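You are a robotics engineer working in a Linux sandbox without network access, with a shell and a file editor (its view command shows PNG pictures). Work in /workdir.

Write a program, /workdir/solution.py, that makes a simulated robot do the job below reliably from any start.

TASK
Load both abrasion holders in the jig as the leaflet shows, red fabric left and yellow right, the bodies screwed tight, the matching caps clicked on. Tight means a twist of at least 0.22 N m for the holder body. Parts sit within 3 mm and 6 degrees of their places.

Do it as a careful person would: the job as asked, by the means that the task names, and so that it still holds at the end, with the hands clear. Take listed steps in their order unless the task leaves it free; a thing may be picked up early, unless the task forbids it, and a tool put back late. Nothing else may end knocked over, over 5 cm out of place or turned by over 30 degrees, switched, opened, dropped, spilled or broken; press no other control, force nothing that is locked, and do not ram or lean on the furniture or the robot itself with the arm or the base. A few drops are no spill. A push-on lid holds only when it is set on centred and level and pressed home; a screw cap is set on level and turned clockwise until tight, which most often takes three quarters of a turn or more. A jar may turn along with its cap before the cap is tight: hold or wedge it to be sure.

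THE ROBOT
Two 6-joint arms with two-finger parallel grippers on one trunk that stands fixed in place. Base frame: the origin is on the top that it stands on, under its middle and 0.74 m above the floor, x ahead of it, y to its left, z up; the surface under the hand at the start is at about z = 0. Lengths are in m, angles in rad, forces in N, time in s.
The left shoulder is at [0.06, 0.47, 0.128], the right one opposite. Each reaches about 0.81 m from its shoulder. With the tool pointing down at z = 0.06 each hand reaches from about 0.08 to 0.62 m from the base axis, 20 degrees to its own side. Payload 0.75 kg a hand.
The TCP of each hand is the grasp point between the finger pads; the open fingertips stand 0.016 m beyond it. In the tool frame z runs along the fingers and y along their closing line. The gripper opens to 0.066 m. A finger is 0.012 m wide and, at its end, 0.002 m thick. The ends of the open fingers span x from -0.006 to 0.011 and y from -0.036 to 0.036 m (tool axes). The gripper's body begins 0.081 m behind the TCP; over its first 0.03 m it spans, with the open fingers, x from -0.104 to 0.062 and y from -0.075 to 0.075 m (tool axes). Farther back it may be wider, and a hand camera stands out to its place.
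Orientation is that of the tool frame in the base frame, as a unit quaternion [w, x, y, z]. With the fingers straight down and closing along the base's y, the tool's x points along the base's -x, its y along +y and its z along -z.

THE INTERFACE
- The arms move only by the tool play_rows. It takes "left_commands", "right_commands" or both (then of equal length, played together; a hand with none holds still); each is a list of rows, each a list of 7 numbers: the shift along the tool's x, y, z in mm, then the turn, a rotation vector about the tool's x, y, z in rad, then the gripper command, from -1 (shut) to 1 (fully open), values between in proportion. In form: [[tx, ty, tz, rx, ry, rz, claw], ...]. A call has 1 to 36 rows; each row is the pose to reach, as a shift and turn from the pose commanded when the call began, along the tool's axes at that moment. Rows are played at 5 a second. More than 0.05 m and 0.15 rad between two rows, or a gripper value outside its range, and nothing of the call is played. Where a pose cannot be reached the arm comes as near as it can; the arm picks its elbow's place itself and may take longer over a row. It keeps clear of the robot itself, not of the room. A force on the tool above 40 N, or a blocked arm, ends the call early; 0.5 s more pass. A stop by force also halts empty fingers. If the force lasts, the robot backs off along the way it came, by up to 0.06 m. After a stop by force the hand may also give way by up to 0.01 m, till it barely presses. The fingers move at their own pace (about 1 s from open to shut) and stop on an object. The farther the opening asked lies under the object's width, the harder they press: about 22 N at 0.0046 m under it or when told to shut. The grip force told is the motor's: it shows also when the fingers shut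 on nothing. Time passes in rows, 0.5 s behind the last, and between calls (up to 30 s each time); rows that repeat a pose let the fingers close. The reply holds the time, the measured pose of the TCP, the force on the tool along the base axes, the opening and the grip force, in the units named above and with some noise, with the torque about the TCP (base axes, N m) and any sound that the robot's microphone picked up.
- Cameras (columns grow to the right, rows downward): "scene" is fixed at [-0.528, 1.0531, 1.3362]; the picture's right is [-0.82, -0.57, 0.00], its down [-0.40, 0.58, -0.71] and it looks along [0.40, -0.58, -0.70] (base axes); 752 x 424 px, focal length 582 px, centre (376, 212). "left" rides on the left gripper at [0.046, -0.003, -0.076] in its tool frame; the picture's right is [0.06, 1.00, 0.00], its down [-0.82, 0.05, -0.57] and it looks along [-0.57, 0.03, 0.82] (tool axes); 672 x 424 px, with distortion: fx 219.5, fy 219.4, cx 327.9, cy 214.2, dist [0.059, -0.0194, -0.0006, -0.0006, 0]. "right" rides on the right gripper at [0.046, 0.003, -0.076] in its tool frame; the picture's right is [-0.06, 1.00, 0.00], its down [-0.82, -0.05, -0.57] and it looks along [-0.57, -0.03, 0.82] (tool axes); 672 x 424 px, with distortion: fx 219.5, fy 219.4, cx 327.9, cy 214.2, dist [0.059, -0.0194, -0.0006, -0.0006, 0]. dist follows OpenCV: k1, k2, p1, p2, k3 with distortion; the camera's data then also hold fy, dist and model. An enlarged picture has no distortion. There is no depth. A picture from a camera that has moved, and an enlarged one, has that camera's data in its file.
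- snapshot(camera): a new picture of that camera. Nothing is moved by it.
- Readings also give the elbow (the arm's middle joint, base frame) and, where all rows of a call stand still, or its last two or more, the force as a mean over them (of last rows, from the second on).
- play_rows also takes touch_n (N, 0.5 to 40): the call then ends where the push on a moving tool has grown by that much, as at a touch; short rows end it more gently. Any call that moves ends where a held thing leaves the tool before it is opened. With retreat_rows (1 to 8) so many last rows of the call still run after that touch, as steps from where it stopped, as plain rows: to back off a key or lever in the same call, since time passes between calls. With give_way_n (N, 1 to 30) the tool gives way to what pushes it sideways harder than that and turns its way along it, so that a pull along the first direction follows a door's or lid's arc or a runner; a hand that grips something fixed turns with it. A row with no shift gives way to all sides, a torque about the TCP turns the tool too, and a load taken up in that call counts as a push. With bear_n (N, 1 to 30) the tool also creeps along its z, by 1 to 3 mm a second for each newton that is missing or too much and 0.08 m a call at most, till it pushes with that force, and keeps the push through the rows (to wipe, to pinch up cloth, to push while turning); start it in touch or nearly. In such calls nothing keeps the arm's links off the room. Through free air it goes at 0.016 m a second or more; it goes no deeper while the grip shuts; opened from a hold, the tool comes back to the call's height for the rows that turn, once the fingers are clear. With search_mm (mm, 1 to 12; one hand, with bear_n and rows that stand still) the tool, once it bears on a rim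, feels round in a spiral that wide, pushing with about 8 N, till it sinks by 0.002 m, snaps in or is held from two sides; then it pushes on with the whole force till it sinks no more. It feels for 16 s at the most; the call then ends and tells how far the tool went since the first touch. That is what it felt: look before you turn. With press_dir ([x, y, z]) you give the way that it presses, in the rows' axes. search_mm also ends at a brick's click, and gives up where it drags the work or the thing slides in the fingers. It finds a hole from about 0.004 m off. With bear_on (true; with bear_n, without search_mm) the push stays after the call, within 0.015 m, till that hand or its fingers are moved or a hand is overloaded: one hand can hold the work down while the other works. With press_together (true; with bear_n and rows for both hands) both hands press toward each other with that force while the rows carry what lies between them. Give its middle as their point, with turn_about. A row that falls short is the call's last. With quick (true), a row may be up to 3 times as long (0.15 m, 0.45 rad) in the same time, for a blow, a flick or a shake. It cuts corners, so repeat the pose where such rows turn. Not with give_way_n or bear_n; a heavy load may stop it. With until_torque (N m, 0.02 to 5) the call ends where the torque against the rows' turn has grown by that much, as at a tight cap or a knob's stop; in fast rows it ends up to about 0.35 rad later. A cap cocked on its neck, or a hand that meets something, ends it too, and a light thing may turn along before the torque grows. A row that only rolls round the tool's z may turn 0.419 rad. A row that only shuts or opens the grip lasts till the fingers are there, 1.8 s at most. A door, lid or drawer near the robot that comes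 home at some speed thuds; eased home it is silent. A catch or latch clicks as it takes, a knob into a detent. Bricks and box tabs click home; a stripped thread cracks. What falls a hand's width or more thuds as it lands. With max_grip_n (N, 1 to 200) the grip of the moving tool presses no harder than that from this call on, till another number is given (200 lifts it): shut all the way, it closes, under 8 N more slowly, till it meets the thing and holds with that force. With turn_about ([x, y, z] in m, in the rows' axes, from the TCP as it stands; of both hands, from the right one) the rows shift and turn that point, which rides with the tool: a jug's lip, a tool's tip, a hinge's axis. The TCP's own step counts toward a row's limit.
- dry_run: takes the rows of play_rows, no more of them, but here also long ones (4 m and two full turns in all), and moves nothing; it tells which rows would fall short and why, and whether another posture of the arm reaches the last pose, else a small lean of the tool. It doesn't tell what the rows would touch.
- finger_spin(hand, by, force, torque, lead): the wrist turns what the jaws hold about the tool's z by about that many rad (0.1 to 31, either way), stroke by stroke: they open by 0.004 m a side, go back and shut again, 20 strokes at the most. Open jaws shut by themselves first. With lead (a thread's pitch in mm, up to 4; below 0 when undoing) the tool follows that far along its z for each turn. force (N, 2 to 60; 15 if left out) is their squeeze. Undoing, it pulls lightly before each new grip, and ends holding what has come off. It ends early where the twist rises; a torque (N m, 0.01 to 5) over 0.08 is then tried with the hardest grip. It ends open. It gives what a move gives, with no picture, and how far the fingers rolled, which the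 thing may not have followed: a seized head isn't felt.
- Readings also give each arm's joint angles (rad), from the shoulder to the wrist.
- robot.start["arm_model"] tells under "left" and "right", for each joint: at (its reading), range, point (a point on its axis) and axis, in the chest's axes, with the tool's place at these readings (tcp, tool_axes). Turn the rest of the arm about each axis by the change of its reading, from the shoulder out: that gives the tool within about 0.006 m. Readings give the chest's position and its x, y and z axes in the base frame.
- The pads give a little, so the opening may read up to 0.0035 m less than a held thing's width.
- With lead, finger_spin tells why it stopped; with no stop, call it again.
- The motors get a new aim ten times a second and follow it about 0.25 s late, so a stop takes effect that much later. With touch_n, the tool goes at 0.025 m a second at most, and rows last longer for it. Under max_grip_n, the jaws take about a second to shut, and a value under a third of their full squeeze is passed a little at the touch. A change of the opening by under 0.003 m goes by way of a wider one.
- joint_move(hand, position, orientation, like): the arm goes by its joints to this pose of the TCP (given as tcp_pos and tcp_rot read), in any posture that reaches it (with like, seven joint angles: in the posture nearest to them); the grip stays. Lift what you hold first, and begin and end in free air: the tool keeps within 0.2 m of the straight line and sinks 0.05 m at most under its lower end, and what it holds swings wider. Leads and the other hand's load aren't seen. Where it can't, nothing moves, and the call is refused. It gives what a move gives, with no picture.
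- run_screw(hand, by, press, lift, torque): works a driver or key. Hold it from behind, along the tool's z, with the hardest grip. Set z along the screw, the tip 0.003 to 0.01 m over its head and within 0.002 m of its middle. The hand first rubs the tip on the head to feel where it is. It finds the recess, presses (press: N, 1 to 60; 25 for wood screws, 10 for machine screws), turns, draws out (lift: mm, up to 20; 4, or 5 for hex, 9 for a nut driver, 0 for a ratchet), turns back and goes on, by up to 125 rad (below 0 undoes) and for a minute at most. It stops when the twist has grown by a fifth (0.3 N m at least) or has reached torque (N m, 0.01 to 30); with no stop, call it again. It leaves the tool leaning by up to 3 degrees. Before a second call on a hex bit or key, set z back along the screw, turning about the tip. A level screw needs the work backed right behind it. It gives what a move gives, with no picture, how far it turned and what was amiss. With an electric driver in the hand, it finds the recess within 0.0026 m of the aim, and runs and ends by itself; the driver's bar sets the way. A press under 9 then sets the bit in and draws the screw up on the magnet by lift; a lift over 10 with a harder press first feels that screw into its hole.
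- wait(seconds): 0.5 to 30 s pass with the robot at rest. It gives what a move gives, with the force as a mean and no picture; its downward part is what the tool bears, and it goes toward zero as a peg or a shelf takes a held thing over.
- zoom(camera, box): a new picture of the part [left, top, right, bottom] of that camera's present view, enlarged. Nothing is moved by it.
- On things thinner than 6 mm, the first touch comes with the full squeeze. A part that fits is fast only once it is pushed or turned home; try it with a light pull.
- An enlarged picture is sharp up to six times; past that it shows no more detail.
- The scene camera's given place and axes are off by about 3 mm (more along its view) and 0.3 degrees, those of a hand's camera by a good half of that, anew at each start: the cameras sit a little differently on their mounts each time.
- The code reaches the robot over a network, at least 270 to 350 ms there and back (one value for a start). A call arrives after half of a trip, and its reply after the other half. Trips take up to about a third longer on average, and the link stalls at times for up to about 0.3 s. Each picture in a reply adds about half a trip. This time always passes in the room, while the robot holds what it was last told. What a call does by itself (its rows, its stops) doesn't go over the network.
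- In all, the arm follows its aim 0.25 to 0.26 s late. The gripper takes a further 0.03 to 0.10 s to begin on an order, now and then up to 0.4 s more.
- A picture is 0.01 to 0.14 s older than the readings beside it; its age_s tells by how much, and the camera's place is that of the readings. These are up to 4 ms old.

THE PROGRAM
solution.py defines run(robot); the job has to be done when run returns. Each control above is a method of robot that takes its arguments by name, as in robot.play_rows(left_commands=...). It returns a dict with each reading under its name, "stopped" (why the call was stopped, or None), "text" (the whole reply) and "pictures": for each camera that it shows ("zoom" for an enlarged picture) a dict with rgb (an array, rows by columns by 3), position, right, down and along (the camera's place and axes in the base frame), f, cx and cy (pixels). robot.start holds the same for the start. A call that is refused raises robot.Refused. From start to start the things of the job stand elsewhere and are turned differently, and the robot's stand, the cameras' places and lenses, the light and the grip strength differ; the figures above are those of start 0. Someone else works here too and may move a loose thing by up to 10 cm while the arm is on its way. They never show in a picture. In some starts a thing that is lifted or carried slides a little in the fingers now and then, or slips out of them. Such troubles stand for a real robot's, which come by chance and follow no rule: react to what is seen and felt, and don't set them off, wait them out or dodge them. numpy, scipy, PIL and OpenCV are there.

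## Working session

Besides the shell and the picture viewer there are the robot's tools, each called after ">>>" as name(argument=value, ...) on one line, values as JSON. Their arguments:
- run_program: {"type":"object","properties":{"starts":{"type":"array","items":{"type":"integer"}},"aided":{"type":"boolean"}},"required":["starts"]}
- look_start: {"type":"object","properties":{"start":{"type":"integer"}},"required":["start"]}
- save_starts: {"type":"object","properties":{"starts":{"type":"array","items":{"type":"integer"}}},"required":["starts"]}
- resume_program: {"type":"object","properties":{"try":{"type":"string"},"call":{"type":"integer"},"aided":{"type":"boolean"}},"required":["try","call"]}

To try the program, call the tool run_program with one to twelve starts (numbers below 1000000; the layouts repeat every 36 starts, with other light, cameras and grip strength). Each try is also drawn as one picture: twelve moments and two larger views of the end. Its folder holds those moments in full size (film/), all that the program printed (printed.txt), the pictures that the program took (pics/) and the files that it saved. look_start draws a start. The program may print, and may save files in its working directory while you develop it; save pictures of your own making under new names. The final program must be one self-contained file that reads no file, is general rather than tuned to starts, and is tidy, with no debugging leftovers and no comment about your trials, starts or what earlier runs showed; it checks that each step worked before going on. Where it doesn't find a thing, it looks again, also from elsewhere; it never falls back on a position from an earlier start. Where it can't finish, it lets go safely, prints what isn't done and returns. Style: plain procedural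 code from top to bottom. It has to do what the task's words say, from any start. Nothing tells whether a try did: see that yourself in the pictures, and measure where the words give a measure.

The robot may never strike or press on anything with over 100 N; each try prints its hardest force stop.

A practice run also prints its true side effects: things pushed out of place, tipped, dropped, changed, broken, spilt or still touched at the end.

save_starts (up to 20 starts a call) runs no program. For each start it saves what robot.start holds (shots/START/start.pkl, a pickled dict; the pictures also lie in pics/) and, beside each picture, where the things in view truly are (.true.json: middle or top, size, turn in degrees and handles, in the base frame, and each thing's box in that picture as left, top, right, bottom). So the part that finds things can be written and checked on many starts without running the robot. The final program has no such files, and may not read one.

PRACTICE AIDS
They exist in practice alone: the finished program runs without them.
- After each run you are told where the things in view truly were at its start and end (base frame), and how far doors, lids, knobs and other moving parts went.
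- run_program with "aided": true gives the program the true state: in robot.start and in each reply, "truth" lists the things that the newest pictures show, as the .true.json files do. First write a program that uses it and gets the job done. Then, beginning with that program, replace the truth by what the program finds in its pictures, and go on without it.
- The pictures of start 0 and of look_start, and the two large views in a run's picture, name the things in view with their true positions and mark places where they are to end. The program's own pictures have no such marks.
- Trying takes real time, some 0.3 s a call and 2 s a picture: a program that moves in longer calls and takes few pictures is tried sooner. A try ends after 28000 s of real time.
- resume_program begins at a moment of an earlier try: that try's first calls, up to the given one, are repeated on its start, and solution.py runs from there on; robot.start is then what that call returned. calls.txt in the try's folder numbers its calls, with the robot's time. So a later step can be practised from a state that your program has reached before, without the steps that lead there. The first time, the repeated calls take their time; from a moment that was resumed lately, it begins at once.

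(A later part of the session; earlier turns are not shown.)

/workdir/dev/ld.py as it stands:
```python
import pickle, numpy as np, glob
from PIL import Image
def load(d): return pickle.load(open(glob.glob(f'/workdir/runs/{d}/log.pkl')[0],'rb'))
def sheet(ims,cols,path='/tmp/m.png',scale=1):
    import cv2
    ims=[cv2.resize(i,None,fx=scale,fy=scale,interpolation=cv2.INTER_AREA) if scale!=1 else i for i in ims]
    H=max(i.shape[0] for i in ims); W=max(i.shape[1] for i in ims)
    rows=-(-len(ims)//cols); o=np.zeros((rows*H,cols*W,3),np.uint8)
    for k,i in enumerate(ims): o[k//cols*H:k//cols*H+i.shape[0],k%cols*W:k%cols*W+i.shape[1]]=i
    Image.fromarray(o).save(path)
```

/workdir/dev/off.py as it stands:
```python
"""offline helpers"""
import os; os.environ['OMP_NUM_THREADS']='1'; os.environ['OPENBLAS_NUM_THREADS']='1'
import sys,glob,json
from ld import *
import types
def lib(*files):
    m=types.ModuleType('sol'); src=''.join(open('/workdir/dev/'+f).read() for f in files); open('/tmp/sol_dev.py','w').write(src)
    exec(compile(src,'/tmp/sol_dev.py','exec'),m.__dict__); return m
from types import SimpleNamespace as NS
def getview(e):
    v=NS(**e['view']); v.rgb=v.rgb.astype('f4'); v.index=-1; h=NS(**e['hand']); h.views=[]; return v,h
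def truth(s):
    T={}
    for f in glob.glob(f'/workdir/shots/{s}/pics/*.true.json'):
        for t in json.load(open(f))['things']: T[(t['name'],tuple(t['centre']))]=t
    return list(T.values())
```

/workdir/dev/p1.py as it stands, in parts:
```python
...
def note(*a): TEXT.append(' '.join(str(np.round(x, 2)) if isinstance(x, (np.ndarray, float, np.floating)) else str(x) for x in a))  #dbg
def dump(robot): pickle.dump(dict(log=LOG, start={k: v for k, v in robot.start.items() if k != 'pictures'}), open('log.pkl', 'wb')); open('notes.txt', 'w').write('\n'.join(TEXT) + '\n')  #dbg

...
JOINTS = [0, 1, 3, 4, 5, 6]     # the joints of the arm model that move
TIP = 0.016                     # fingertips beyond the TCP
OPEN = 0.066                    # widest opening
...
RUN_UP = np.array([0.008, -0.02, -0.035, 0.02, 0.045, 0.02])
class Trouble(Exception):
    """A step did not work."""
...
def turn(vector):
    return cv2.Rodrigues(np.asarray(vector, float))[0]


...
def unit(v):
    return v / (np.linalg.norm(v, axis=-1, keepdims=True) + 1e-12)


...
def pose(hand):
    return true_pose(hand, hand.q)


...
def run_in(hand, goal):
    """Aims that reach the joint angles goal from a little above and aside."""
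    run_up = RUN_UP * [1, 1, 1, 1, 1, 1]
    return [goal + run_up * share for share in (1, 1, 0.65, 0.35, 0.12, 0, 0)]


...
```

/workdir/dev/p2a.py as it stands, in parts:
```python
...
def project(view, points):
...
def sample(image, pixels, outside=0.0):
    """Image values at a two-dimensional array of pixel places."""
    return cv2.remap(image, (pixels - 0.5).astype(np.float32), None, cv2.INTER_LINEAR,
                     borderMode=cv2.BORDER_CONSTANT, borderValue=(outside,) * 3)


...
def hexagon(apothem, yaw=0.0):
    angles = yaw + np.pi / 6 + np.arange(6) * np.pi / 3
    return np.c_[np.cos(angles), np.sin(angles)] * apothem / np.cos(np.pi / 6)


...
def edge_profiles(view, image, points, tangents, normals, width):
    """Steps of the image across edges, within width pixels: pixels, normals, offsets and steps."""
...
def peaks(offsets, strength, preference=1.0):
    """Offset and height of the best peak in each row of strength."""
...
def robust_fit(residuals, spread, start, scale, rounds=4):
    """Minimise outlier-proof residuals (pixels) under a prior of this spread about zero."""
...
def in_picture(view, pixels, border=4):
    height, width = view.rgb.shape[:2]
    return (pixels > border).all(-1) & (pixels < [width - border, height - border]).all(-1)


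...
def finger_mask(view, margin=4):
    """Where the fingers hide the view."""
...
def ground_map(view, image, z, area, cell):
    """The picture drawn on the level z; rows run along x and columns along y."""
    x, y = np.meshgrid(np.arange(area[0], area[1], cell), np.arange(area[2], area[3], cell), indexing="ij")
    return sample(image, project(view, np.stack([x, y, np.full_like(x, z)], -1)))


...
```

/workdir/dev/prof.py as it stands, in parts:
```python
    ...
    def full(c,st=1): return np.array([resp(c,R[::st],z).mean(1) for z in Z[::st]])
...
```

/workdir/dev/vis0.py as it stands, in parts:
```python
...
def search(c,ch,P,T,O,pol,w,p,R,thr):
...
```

View /tmp/m.png

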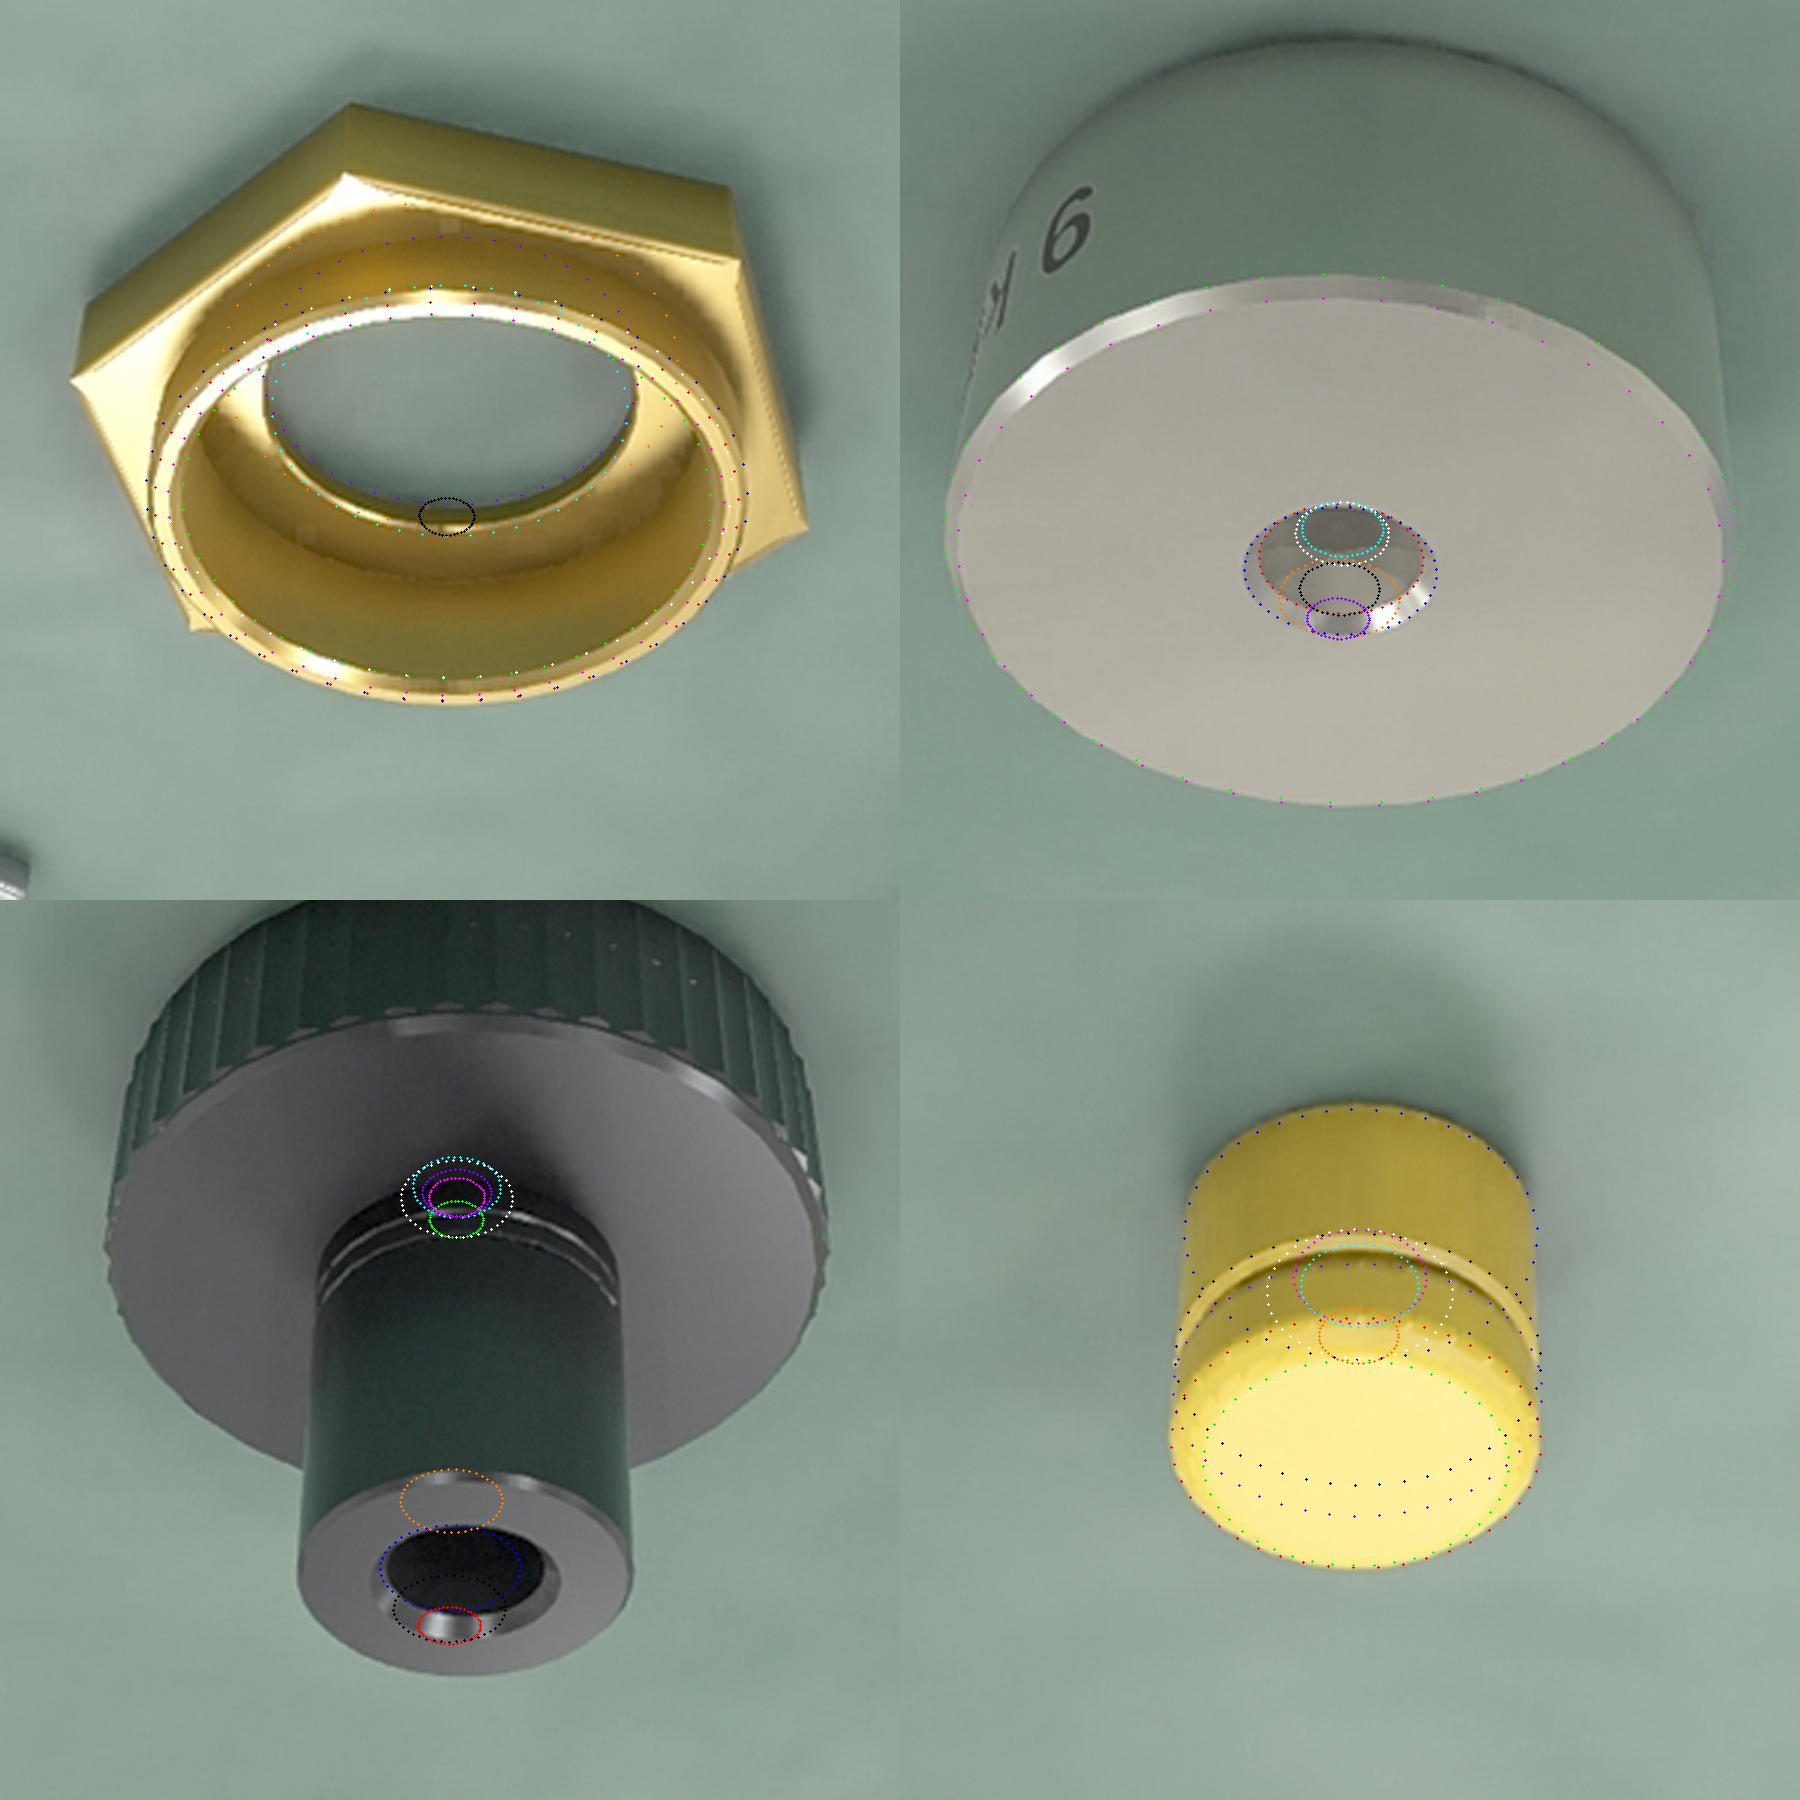

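```bash
cd /workdir/dev
cat > p2b.py <<'E'


# ---------------------------------------------------------------- the parts in pictures

# Half section of each kind of part as (radius, height) in millimetres. The nut's base is a hexagon.
SECTIONS = {kind: np.array(corners) / 1000 for kind, corners in {
    "nut": [(14, 0), (25, 0), (25, 7), (22, 7), (22, 13.4), (21.4, 14), (20.5, 14), (19.5, 13), (19.5, 2), (14, 2)],
    "fabric": [(0, 0), (19, 0), (19, 2), (0, 2)],
    "foam": [(0, 0), (19, 0), (19, 4), (0, 4)],
    "insert": [(0, 0), (19, 0), (19, 6), (6, 6), (6, 18), (3, 18), (0, 15)],
    "body": [(5, 0), (25.8, 0), (25.8, 14), (24.8, 15), (10, 15), (10, 40.5), (9.5, 41), (6, 41), (5, 40)],
    "spindle": [(0, 0), (4.75, 0), (4.75, 42), (9, 42), (9, 45), (4.75, 45), (4.75, 92), (0, 92)],
    "weight": [(5.4, 0), (26, 0), (26, 23), (25, 24), (6.3, 24), (5.4, 23)],
    "cap": [(0, 0), (9, 0), (9, 14.6), (7.5, 16), (0, 16)],
}.items()}
RASTERS = {kind: cv2.erode(cv2.fillPoly(np.zeros((960, 280), np.float32), [np.int32(section * 1e4 + [0, 5])], 1),
                           np.ones((5, 5))) for kind, section in SECTIONS.items()}


def radius(kind):
    return 0.029 if kind == "nut" else SECTIONS[kind][:, 0].max()


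def height(kind):
    return SECTIONS[kind][:, 1].max()


def placed(kind, p, R=np.eye(3)):
    """A part with the middle of its foot at p."""
    return SimpleNamespace(kind=kind, p=np.array(p, float), R=R)


def is_inside(solid, points):
    local = (points - solid.p) @ solid.R
    r = np.hypot(local[..., 0], local[..., 1])
    if solid.kind == "nut":
        flats = np.abs(local[..., :2] @ np.array([[1, 0.5, -0.5], [0, 0.866, 0.866]])).max(-1)
        r = np.where(r > 0.023, np.maximum(flats, 0.023), r)
    return sample(RASTERS[solid.kind], np.stack([r * 1e4 + 0.5, local[..., 2] * 1e4 + 5.5], -1)) > 0.5


def is_hidden(points, eye, solids):
    rays = points[:, None] + unit(eye - points)[:, None] * (0.0006 + 0.11 * np.linspace(0, 1, 90) ** 1.7)[:, None]
    return np.any([is_inside(solid, rays).any(1) for solid in solids], 0)


def part_edges(part, eye, others=()):
    """The edges of a part that show from eye: points and tangents in the part's own frame."""
    section, local = SECTIONS[part.kind], (eye - part.p) @ part.R
    points, tangents = [], []

    def add_line(a, b):
        count = max(2, int(np.linalg.norm(b - a) / 0.002))
        points.append(a + (b - a) * ((np.arange(count) + 0.8) / (count + 0.6))[:, None])
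        tangents.append(np.tile(unit(b - a), (count, 1)))

    for (r, z), (next_r, next_z) in zip(section, np.roll(section, -1, 0)):
        if part.kind == "nut" and r == 0.025:
            corners = np.c_[hexagon(r), np.full(6, z)]
            for a, b in zip(corners, np.roll(corners, -1, 0)):
                add_line(a, b)
        elif r > 0:
            angles = np.linspace(0, 2 * np.pi, max(20, int(r * 2200)), endpoint=False)
            points.append(np.c_[r * np.cos(angles), r * np.sin(angles), np.full_like(angles, z)])
            tangents.append(np.c_[-np.sin(angles), np.cos(angles), 0 * angles])
            if next_r == r and next_z > z + 0.005 and np.hypot(*local[:2]) > r:
                for sign in (1, -1):
                    angle = np.arctan2(local[1], local[0]) + sign * np.arccos(r / np.hypot(*local[:2]))
                    add_line(*np.array([[r * np.cos(angle), r * np.sin(angle), level] for level in (z, next_z)]))
    points, tangents = np.concatenate(points), np.concatenate(tangents)
    shown = ~is_hidden(part.p + points @ part.R.T, eye, [part, *others])
    return points[shown], tangents[shown]


def fit_part(view, part, spread, search, others=(), axes=np.eye(3), pivot=None, floor=-1.0):
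    """Fit a part's edges to the picture, starting from its pose.

    spread is how far it may have shifted along, and turned about, the columns of axes; the first two
    shifts are searched as far as search. What lies under the level floor is taken to be hidden.
    The result's quality is the share of its edges that were found, and its shown is their number.
    """
    if not hasattr(view, "tones"):
        view.tones = cv2.GaussianBlur(np.log(view.rgb + 20), (0, 0), 0.7)
        view.hidden = finger_mask(view)
    pivot = part.p if pivot is None else pivot
    spread = np.maximum(spread, 1e-6)

    def moved(x):
        R = turn(axes @ x[3:])
        return placed(part.kind, pivot + R @ (part.p - pivot) + axes @ x[:3], R @ part.R)

    def profiles(x, width):
        at = moved(x)
        points, tangents = part_edges(at, view.p, others)
        pixels = project(view, at.p + points @ at.R.T)
        free = in_picture(view, pixels) & ((at.p + points @ at.R.T)[:, 2] > floor)
        free &= sample(view.hidden, pixels[None])[0] < 0.1 if len(pixels) else free
        if free.sum() < 15:
            raise Trouble("a part is out of sight")
        points, tangents = points[free], tangents[free] @ at.R.T
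        pixels, across, offsets, steps = edge_profiles(view, view.tones, at.p + points @ at.R.T, tangents, tangents, width)

        def residuals(x):
            at = moved(x)
            return ((project(view, at.p + points @ at.R.T) - pixels) * across).sum(1)

        return offsets, np.linalg.norm(steps, axis=2), residuals

    x = np.zeros(6)
    scale = view.focus[0] / max((part.p - view.p) @ view.R[:, 2], 0.05)
    try:
        for reach in (search, search / 3):
            offsets, strength, residuals = profiles(x, int(np.clip(1.8 * reach * scale, 3, 90)))
            slope = np.stack([residuals(x + 1e-4 * np.eye(6)[i]) / 1e-4 for i in (0, 1)])
            blur = max(0.5, reach * scale / 7)
            strength = cv2.GaussianBlur(np.minimum(strength, 0.35), (0, 1), blur)
            grid = np.stack(np.meshgrid(*[np.linspace(-reach, reach, 29)] * 2), -1).reshape(-1, 2)
            columns = np.clip(np.rint((grid @ slope - offsets[0]) * 2).astype(int), 0, len(offsets) - 1)
            scores = strength[np.arange(len(strength)), columns].mean(1)
            x[:2] += grid[(scores * (1 - 0.02 * (((x[:2] + grid) / spread[:2]) ** 2).sum(1))).argmax()]
        for width in (0.0009, 0.0006, 0.0004, 0.0004):
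            width = max(1.5, np.round(width * scale * 2) / 2)
            offsets, strength, residuals = profiles(x, width)
            offset, peak = peaks(offsets, strength, np.exp(-(offsets[1:-1] / width) ** 2))
            good = peak > 0.07
            x, r, information = robust_fit(lambda x: (residuals(x) - offset)[good], spread, x, width / 3, 2)
    except Trouble:
        return SimpleNamespace(**vars(part), quality=0.0, shown=0)
    fitted = moved(x)
    fitted.quality, fitted.shown, fitted.x = (np.abs(r) < max(0.6, 0.00025 * scale)).sum() / len(good), len(good), x
    return fitted
E
cat >> off.py <<'E'
def overlay(S,v,parts,k=2,size=330,gamma=.6,others=()):
    import cv2
    im=(255*(v.rgb/255)**gamma).astype('u1'); im=cv2.resize(im,None,fx=k,fy=k,interpolation=cv2.INTER_CUBIC)
    for part,col in zip(parts,[(255,0,0),(0,255,255),(255,0,255),(0,0,255)]*5):
        P,_=S.part_edges(part,v.p,others); U=S.project(v,part.p+P@part.R.T)*k
        for q in U: cv2.circle(im,(int(q[0]),int(q[1])),1,col,-1)
    x,y=(S.project(v,parts[0].p+parts[0].R[:,2]*S.height(parts[0].kind)/2)*k).astype(int)
    if size is None: return im
    x=int(np.clip(x,size,im.shape[1]-size)); y=int(np.clip(y,size,max(size,im.shape[0]-size)))
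    return im[y-size:y+size,x-size:x+size]
E
cat > t3.py <<'E'
from off import *
import time
S=lib('p1.py','p2a.py','p2b.py')
L=load('008_start0')['log']; ims=[]
for e in L:
    if 'name' not in e: continue
    v,h=getview(e); kind=e['name']; c=e['c']*[1,1,0]
    if kind=='spindle': c[2]=.005
    t=time.time()
    f=S.fit_part(v,S.placed(kind,c+[.003,-.002,0],S.turn([0,0,np.radians(140-30)])),np.array([.01,.01,.0005,0,0,.1 if kind=='nut' else 0]),.008)
    print(kind,e['tag'],((f.p-c)*1000).round(2),np.degrees(f.x[5]).round(1),round(f.quality,2),f.shown,round(time.time()-t,2))
    if e['tag']=='sidez': ims.append(overlay(S,v,[f]))
sheet(ims,3)
E
python3 t3.py
```

```text
nut top [-0.29 -0.31  0.85] -0.5 0.57 368 0.16
nut topz [-0.14 -0.2   0.16] -0.5 0.68 368 0.16
nut side [-0.   -0.44  0.16] -0.4 0.65 367 0.15
nut sidez [ 0.01 -0.17 -0.36] -0.2 0.71 368 0.17
weight top [-0.6  -0.85 -0.97] 0.0 0.45 164 0.05
weight topz [-0.58 -0.65 -1.09] -0.0 0.79 164 0.07
weight side [-0.12 -0.37 -1.16] -0.0 0.68 202 0.08
weight sidez [-0.1  -0.3  -1.37] -0.0 0.89 202 0.1
body top [0.49 1.07 1.59] -0.0 0.41 232 0.1
body topz [0.15 2.33 0.25] -0.0 0.31 234 0.1
body side [0.96 1.64 0.78] -0.0 0.65 252 0.1
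body sidez [0.55 1.41 0.33] -0.0 0.39 252 0.12
cap top [-0.09  0.5   0.11] -0.0 0.57 61 0.06
cap topz [0.01 0.43 0.04] 0.0 0.89 62 0.07
cap side [ 0.47 -0.3  -0.41] 0.0 0.71 65 0.06
cap sidez [ 0.44 -0.23 -0.83] -0.0 0.94 65 0.07
spindle side [ 9.37 -2.05  0.29] 0.0 0.37 154 0.08
spindle sidez [10.84 -3.76 -0.29] 0.0 0.42 112 0.08
```

View /tmp/m.png

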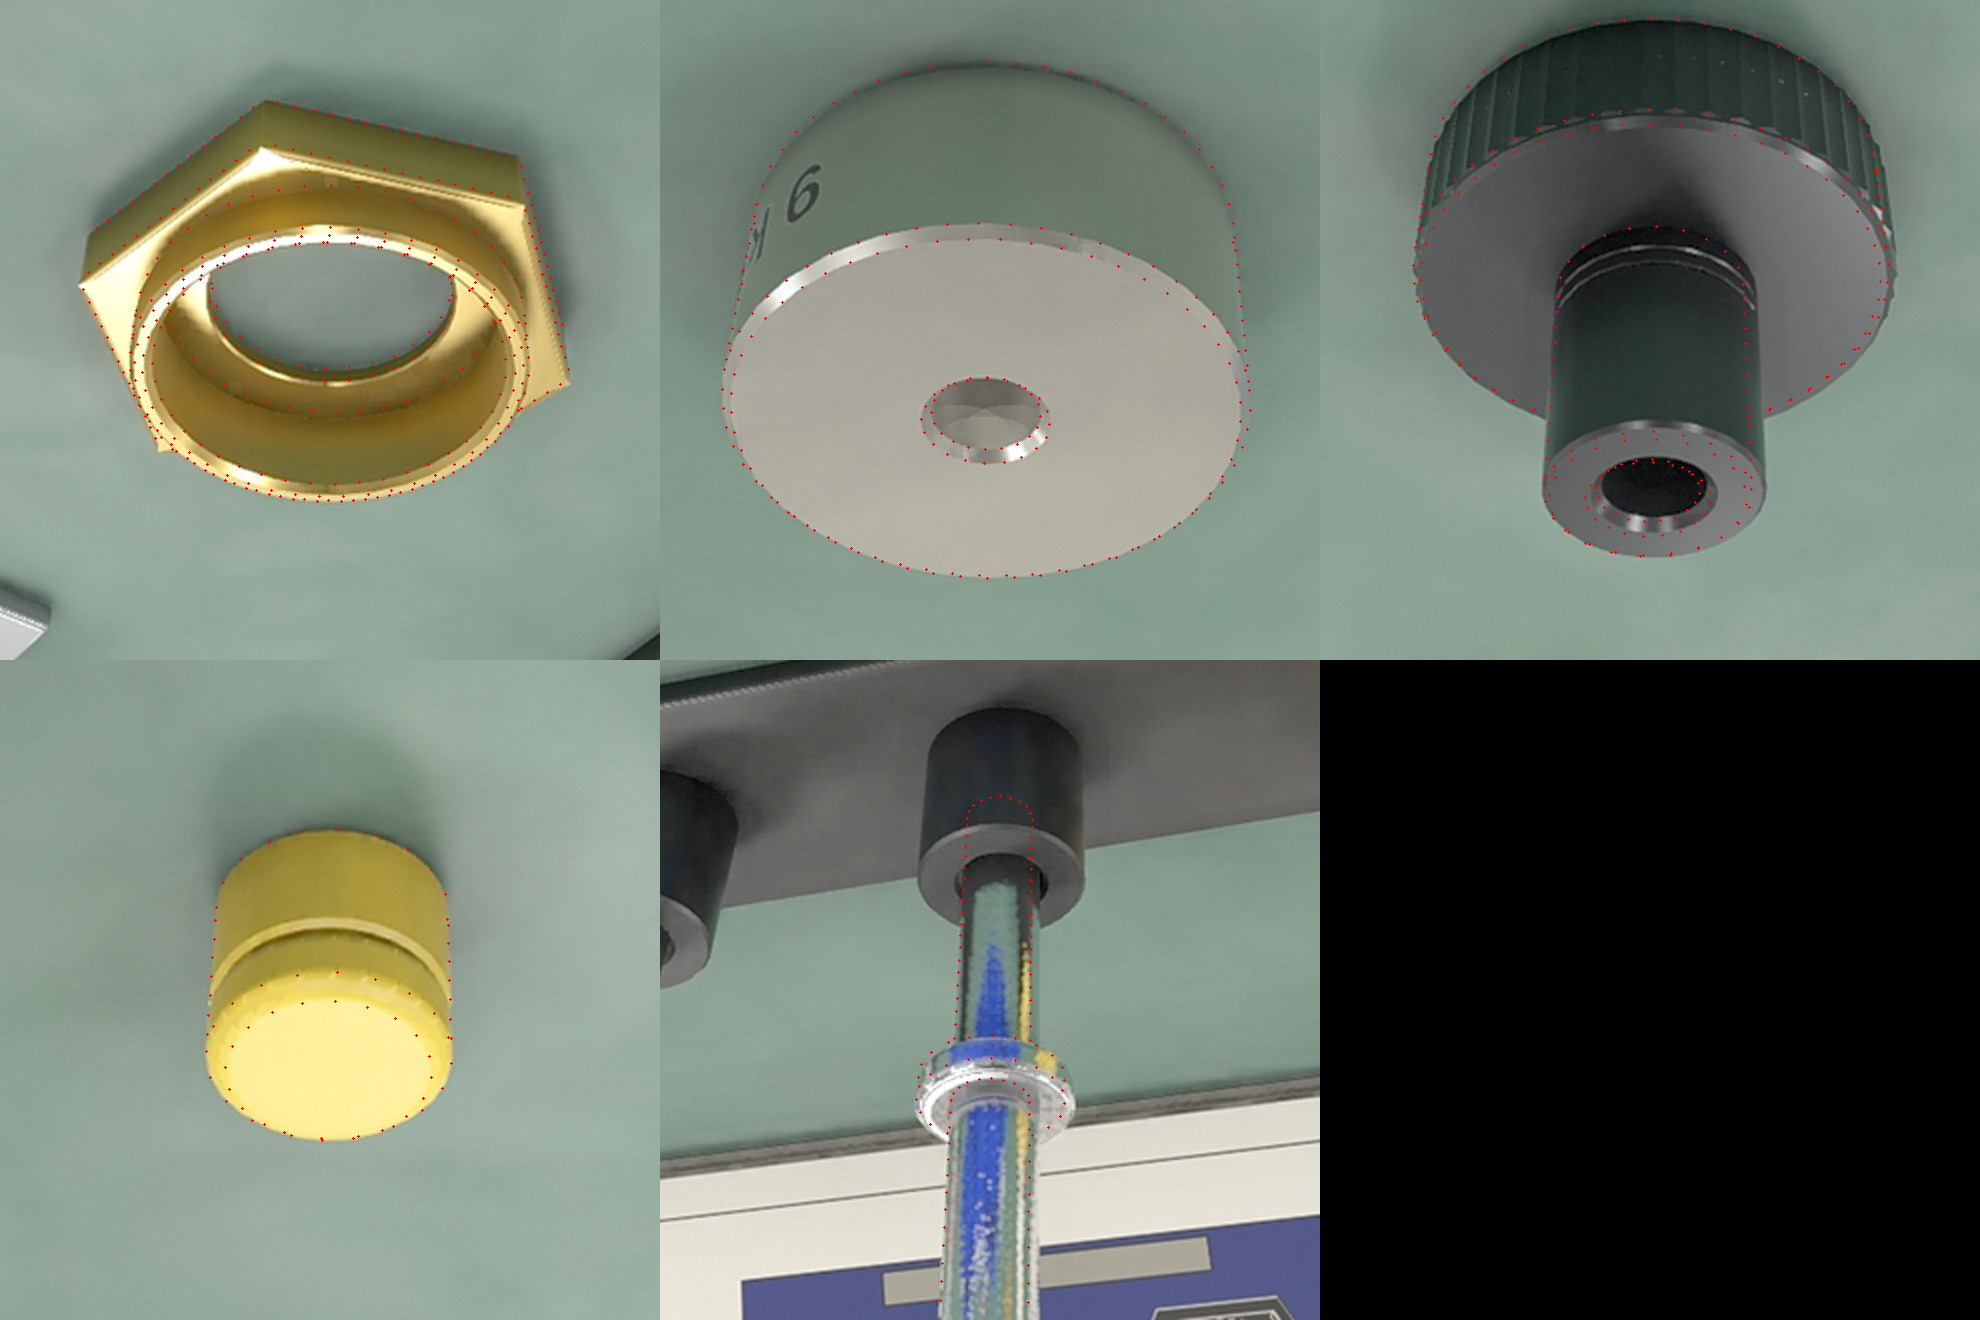

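```bash
cd /workdir/dev; cat > secfit.py <<'E'
from off import *
import cv2
from scipy.optimize import least_squares
S=lib('p1.py','p2a.py','p2b.py')
def setsec(kind,sec):
    sec=np.array(sec,float)/1000; S.SECTIONS[kind]=sec
    S.RASTERS[kind]=cv2.erode(cv2.fillPoly(np.zeros((960,280),np.float32),[np.int32(sec*1e4+[0,5])],1),np.ones((5,5)))
def optimise(kind,make,g,views,poses,others=(),floor=-1,steps=(.6,.3,.3,.15,.15)):
    g=np.array(g,float); poses=[S.placed(kind,p.p,p.R) for p in poses]
    for v in views:
        t=cv2.GaussianBlur(np.log(v.rgb+20),(0,0),.8); v.gx=cv2.Sobel(t,-1,1,0)/4; v.gy=cv2.Sobel(t,-1,0,1)/4; v.hid=S.finger_mask(v)
    def sc(v,p):
        P,T=S.part_edges(p,v.p,others); P=p.p+P@p.R.T; T=T@p.R.T; u=S.project(v,P)[None]; t=S.unit(S.project(v,P+T*1e-4)-u)
        ok=(S.sample(v.hid,u)<.1)&(P[:,2]>floor)&S.in_picture(v,u)
        return (np.linalg.norm(S.sample(v.gx,u)*t[...,1:]-S.sample(v.gy,u)*t[...,:1],axis=-1)[ok]**.5).mean()
    def tot(g): setsec(kind,make(*g)); return sum(sc(v,p) for v,p in zip(views,poses))
    for st in steps:
        for i in range(len(g)):
            g=max((g+np.eye(len(g))[i]*st*k for k in(0,-1,1,-2,2)),key=tot)
        tot(g)
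        for j,v in enumerate(views):
            for a in range(3):
                poses[j]=max((S.placed(kind,poses[j].p+v.R[:,a]*st*k*.4e-3,poses[j].R) for k in(0,-1,1,-2,2)),key=lambda p:sc(v,p))
    print(kind,g.round(2),round(tot(g),3),[(p.p*1000).round(1) for p in poses])
    return [overlay(S,v,[p],others=others) for v,p in zip(views,poses)]
if __name__=='__main__':
    L=load('008_start0')['log']; ims=[]
    def vs(n,tags=('topz','sidez')): return [getview(e)[0] for e in L if e.get('name')==n and e['tag'] in tags]
    mk=lambda R,h,c,rb,cb,rh,ch:[(rh,0),(R,0),(R,h-c),(R-c,h),(rb,h),(rb,41-cb),(rb-cb,41),(rh+ch,41),(rh,41-ch)]
    ims+=optimise('body',mk,[26,15,1,10.8,.5,5.3,1],vs('body'),[S.placed('body',[.0713,.2543,0])]*2)
    mk=lambda hh,rc,cc,rb,cb,zl,rh:[(rh,0),(25,0),(25,hh),(rc,hh),(rc,14-cc),(rc-cc,14),(rb+cb,14),(rb,14-cb),(rb,zl),(rh,zl)]
    ims+=optimise('nut',mk,[7.5,22,.6,19.5,1,2,14],vs('nut'),[S.placed('nut',[.264,.1498,0],S.turn([0,0,np.radians(109.7)]))]*2)
    mk=lambda r,zf,t:[(0,0),(r,0),(r,zf),(9,zf),(9,zf+t),(r,zf+t),(r,92),(0,92)]
    ims+=optimise('spindle',mk,[5,49,3],vs('spindle'),[S.placed('spindle',[.362,-.014,0.005])],floor=.03,steps=(1.5,.6,.3,.15))
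    sheet(ims,3)
E
time python3 secfit.py
```

```text
body [26.15 16.05  0.4  10.95 -0.1   4.1   0.85] 1.234 [array([ 71.5, 254.1,  -0.3]), array([ 72.1, 254.5,  -0.8])]
nut [ 7.35 21.4   0.75 19.5   1.15  2.6  14.15] 1.204 [array([263.9, 149.8,  -0. ]), array([263.9, 150. ,   0.3])]
spindle [ 3.8 49.   2.7] 0.593 [array([362. , -14. ,   5.6])]
real	0m14.371s
user	0m13.908s
sys	0m0.231s
```

View /tmp/m.png

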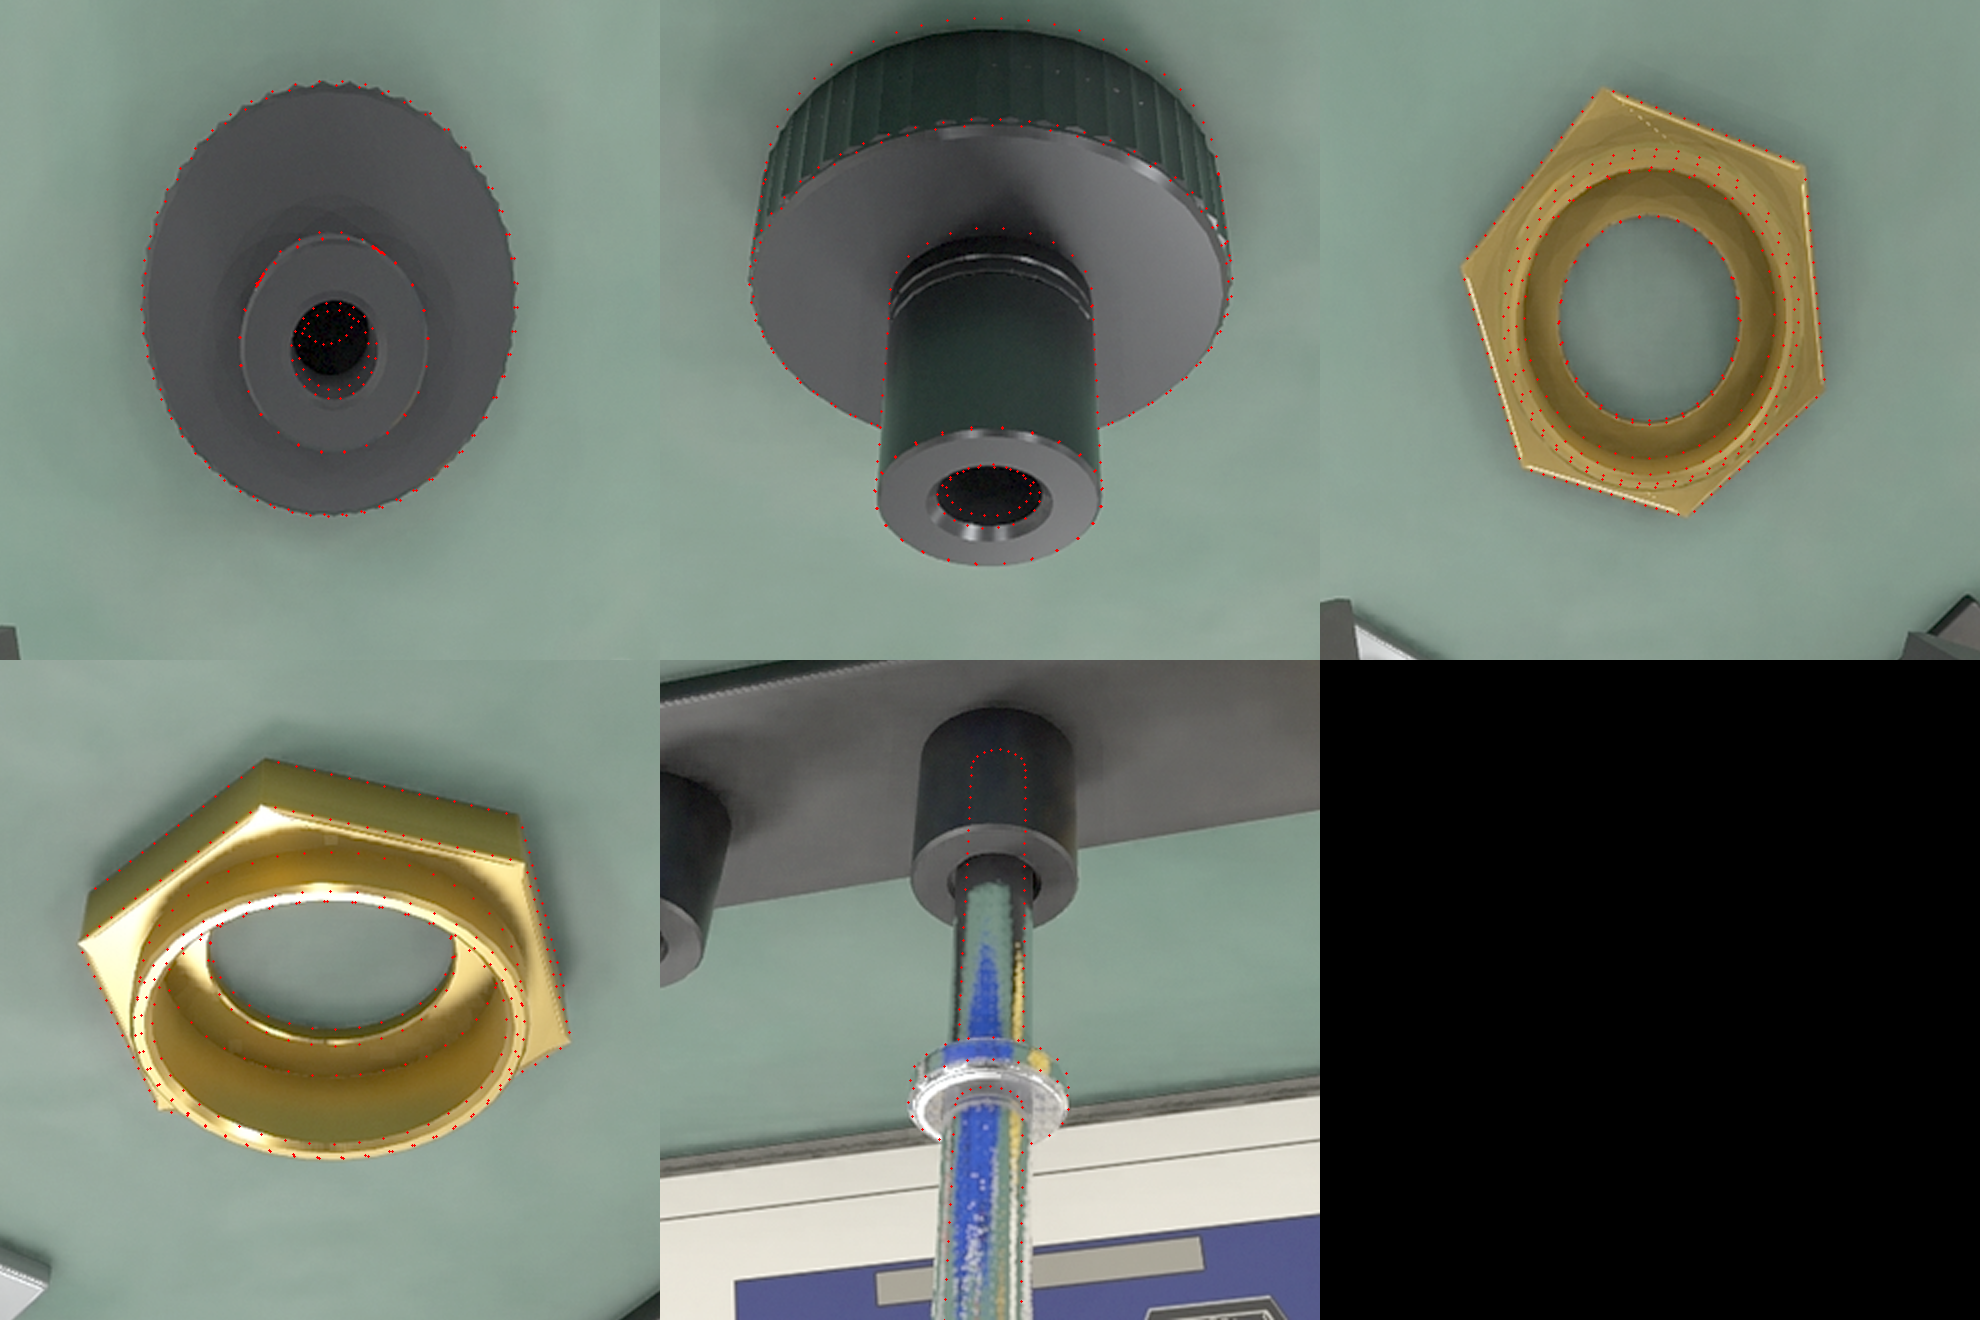

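```bash
cd /workdir/dev; python3 - <<'E'
import re
s=open('p2b.py').read()
a=s.index('    "nut": [('); b=s.index('}.items()}')
s=s[:a]+'''    "nut": [(14.1, 0), (25, 0), (25, 7.5), (21.8, 7.5), (21.8, 13.4), (20.6, 14), (19.5, 12.9), (19.5, 2.5), (14.1, 2.5)],
    "fabric": [(0, 0), (19, 0), (19, 2), (0, 2)],
    "foam": [(0, 0), (19, 0), (19, 4), (0, 4)],
    "insert": [(0, 0), (19, 0), (19, 6), (6, 6), (6, 18), (3, 18), (0, 15)],
    "body": [(5.3, 0.5), (25.9, 0.5), (25.9, 16.2), (11, 16.7), (11, 40.8), (6.5, 41), (5.3, 39.8)],
    "spindle": [(0, 0), (5, 0), (5, 50), (9, 50), (9, 53), (5, 53), (5, 92), (0, 92)],
    "weight": [(5.4, 0.3), (26, 0.3), (26, 23), (25, 24), (6.3, 24), (5.4, 23)],
    "cap": [(0, 0), (9, 0), (9, 14.6), (7.5, 16), (0, 16)],
'''+s[b:]
open('p2b.py','w').write(s)
s=open('p1.py').read()
s=s.replace("TIP = 0.016                     #","TIP = 0.0154                    #")
s=s.replace('''    run_up = RUN_UP * [1, 1, 1, 1, 1, 1]
    return [goal + run_up * share''','''    return [goal + RUN_UP * share''')
open('p1.py','w').write(s)
E
cat > dbg.py <<'E'
import copy, os  #dbg
class Counting:  #dbg
    def __init__(s, r, n=0): s.r, s.n, s.start, s.Refused, s.t = r, n, r.start, r.Refused, 0  #dbg
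    def __getattr__(s, k):  #dbg
        def f(**a):  #dbg
            s.n += 1; r = getattr(s.r, k)(**a); s.t = r.get('t', s.t); s.last = r  #dbg
            if 'truth' in r and r['truth']: s.truth = r['truth']  #dbg
            return r  #dbg
        return f  #dbg
def checkpoint(job, label):  #dbg
    robot = job.hands[0].robot; note('== checkpoint', robot.n, label, 't', robot.t)  #dbg
    for h in job.hands: h.robot = None  #dbg
    pickle.dump(job, open(f'ck{robot.n}.pkl', 'wb')); dump(robot, False)  #dbg
    for h in job.hands: h.robot = robot  #dbg
def restore(robot, path):  #dbg
    job = pickle.load(open(path, 'rb')); robot.n = int(path.split('ck')[-1][:-4])  #dbg
    for h in job.hands: h.robot = robot  #dbg
    return job  #dbg
E
sed -i 's/^def dump(robot): pickle.dump(dict(log=LOG, start={k: v for k, v in robot.start.items() if k != .pictures.}), open(.log.pkl., .wb.)); open/def dump(robot, full=True): full and pickle.dump(dict(log=LOG, start={k: v for k, v in robot.start.items() if k != "pictures"}), open("log.pkl", "wb")); open/' p1.py; grep -n "def dump" p1.py | cut -c1-100
python3 - <<'E'
import pickle,numpy as np
s=pickle.load(open('/workdir/shots/0/start.pkl','rb'))
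print(np.round(s['arm_model']['left']['range'],2).tolist())
E
cat > t4.py <<'E'
from off import *
import cv2
S=lib('p1.py','p2a.py','p2b.py')
ims=[]
for d in sorted(glob.glob('../runs/007_*')):
    L=load(os.path.basename(d))['log']; jig=[e for e in L if e['kind']=='jig'][0]['jig']
    acc=np.zeros((260,467,3)); W=np.zeros((260,467,1))+1e-9
    for h in('left','right'):
        for e in [e for e in L if e['kind']=='pic' and e['h']==h][-3:]:
            v,_=getview(e); area=(-.1,.68,-.7,.7)
            g=S.ground_map(v,v.rgb,0,area,.003)[:260,:467]; m=S.ground_map(v,1-S.finger_mask(v,8),0,area,.003)[:260,:467]
            x,y=np.meshgrid(-.1+np.arange(260)*.003,-.7+np.arange(467)*.003,indexing='ij')
            w=(m>.99)*1/((x-v.p[0])**2+(y-v.p[1])**2+.01)**6; acc+=g*w[...,None]; W+=w[...,None]
    ims.append((acc/W).astype('u1')[::-1,::-1]); print(d,jig.round(3))
sheet(ims,3,scale=1.4)
E
python3 t4.py
```

```text
17:def dump(robot, full=True): full and pickle.dump(dict(log=LOG, start={k: v for k, v in robot.star
[[-3.05, 3.05], [-1.82, 1.22], [0.0, 0.0], [0.03, 3.11], [-3.05, 3.05], [-1.83, 2.2], [-3.05, 3.05]]
../runs/007_start1 [0.271 0.061 0.   ]
../runs/007_start11 [ 0.283 -0.023  0.   ]
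../runs/007_start12 [ 0.259 -0.047  0.   ]
../runs/007_start17 [ 0.262 -0.035  0.   ]
../runs/007_start3 [ 0.265 -0.062  0.   ]
../runs/007_start8 [ 0.256 -0.047  0.   ]
```

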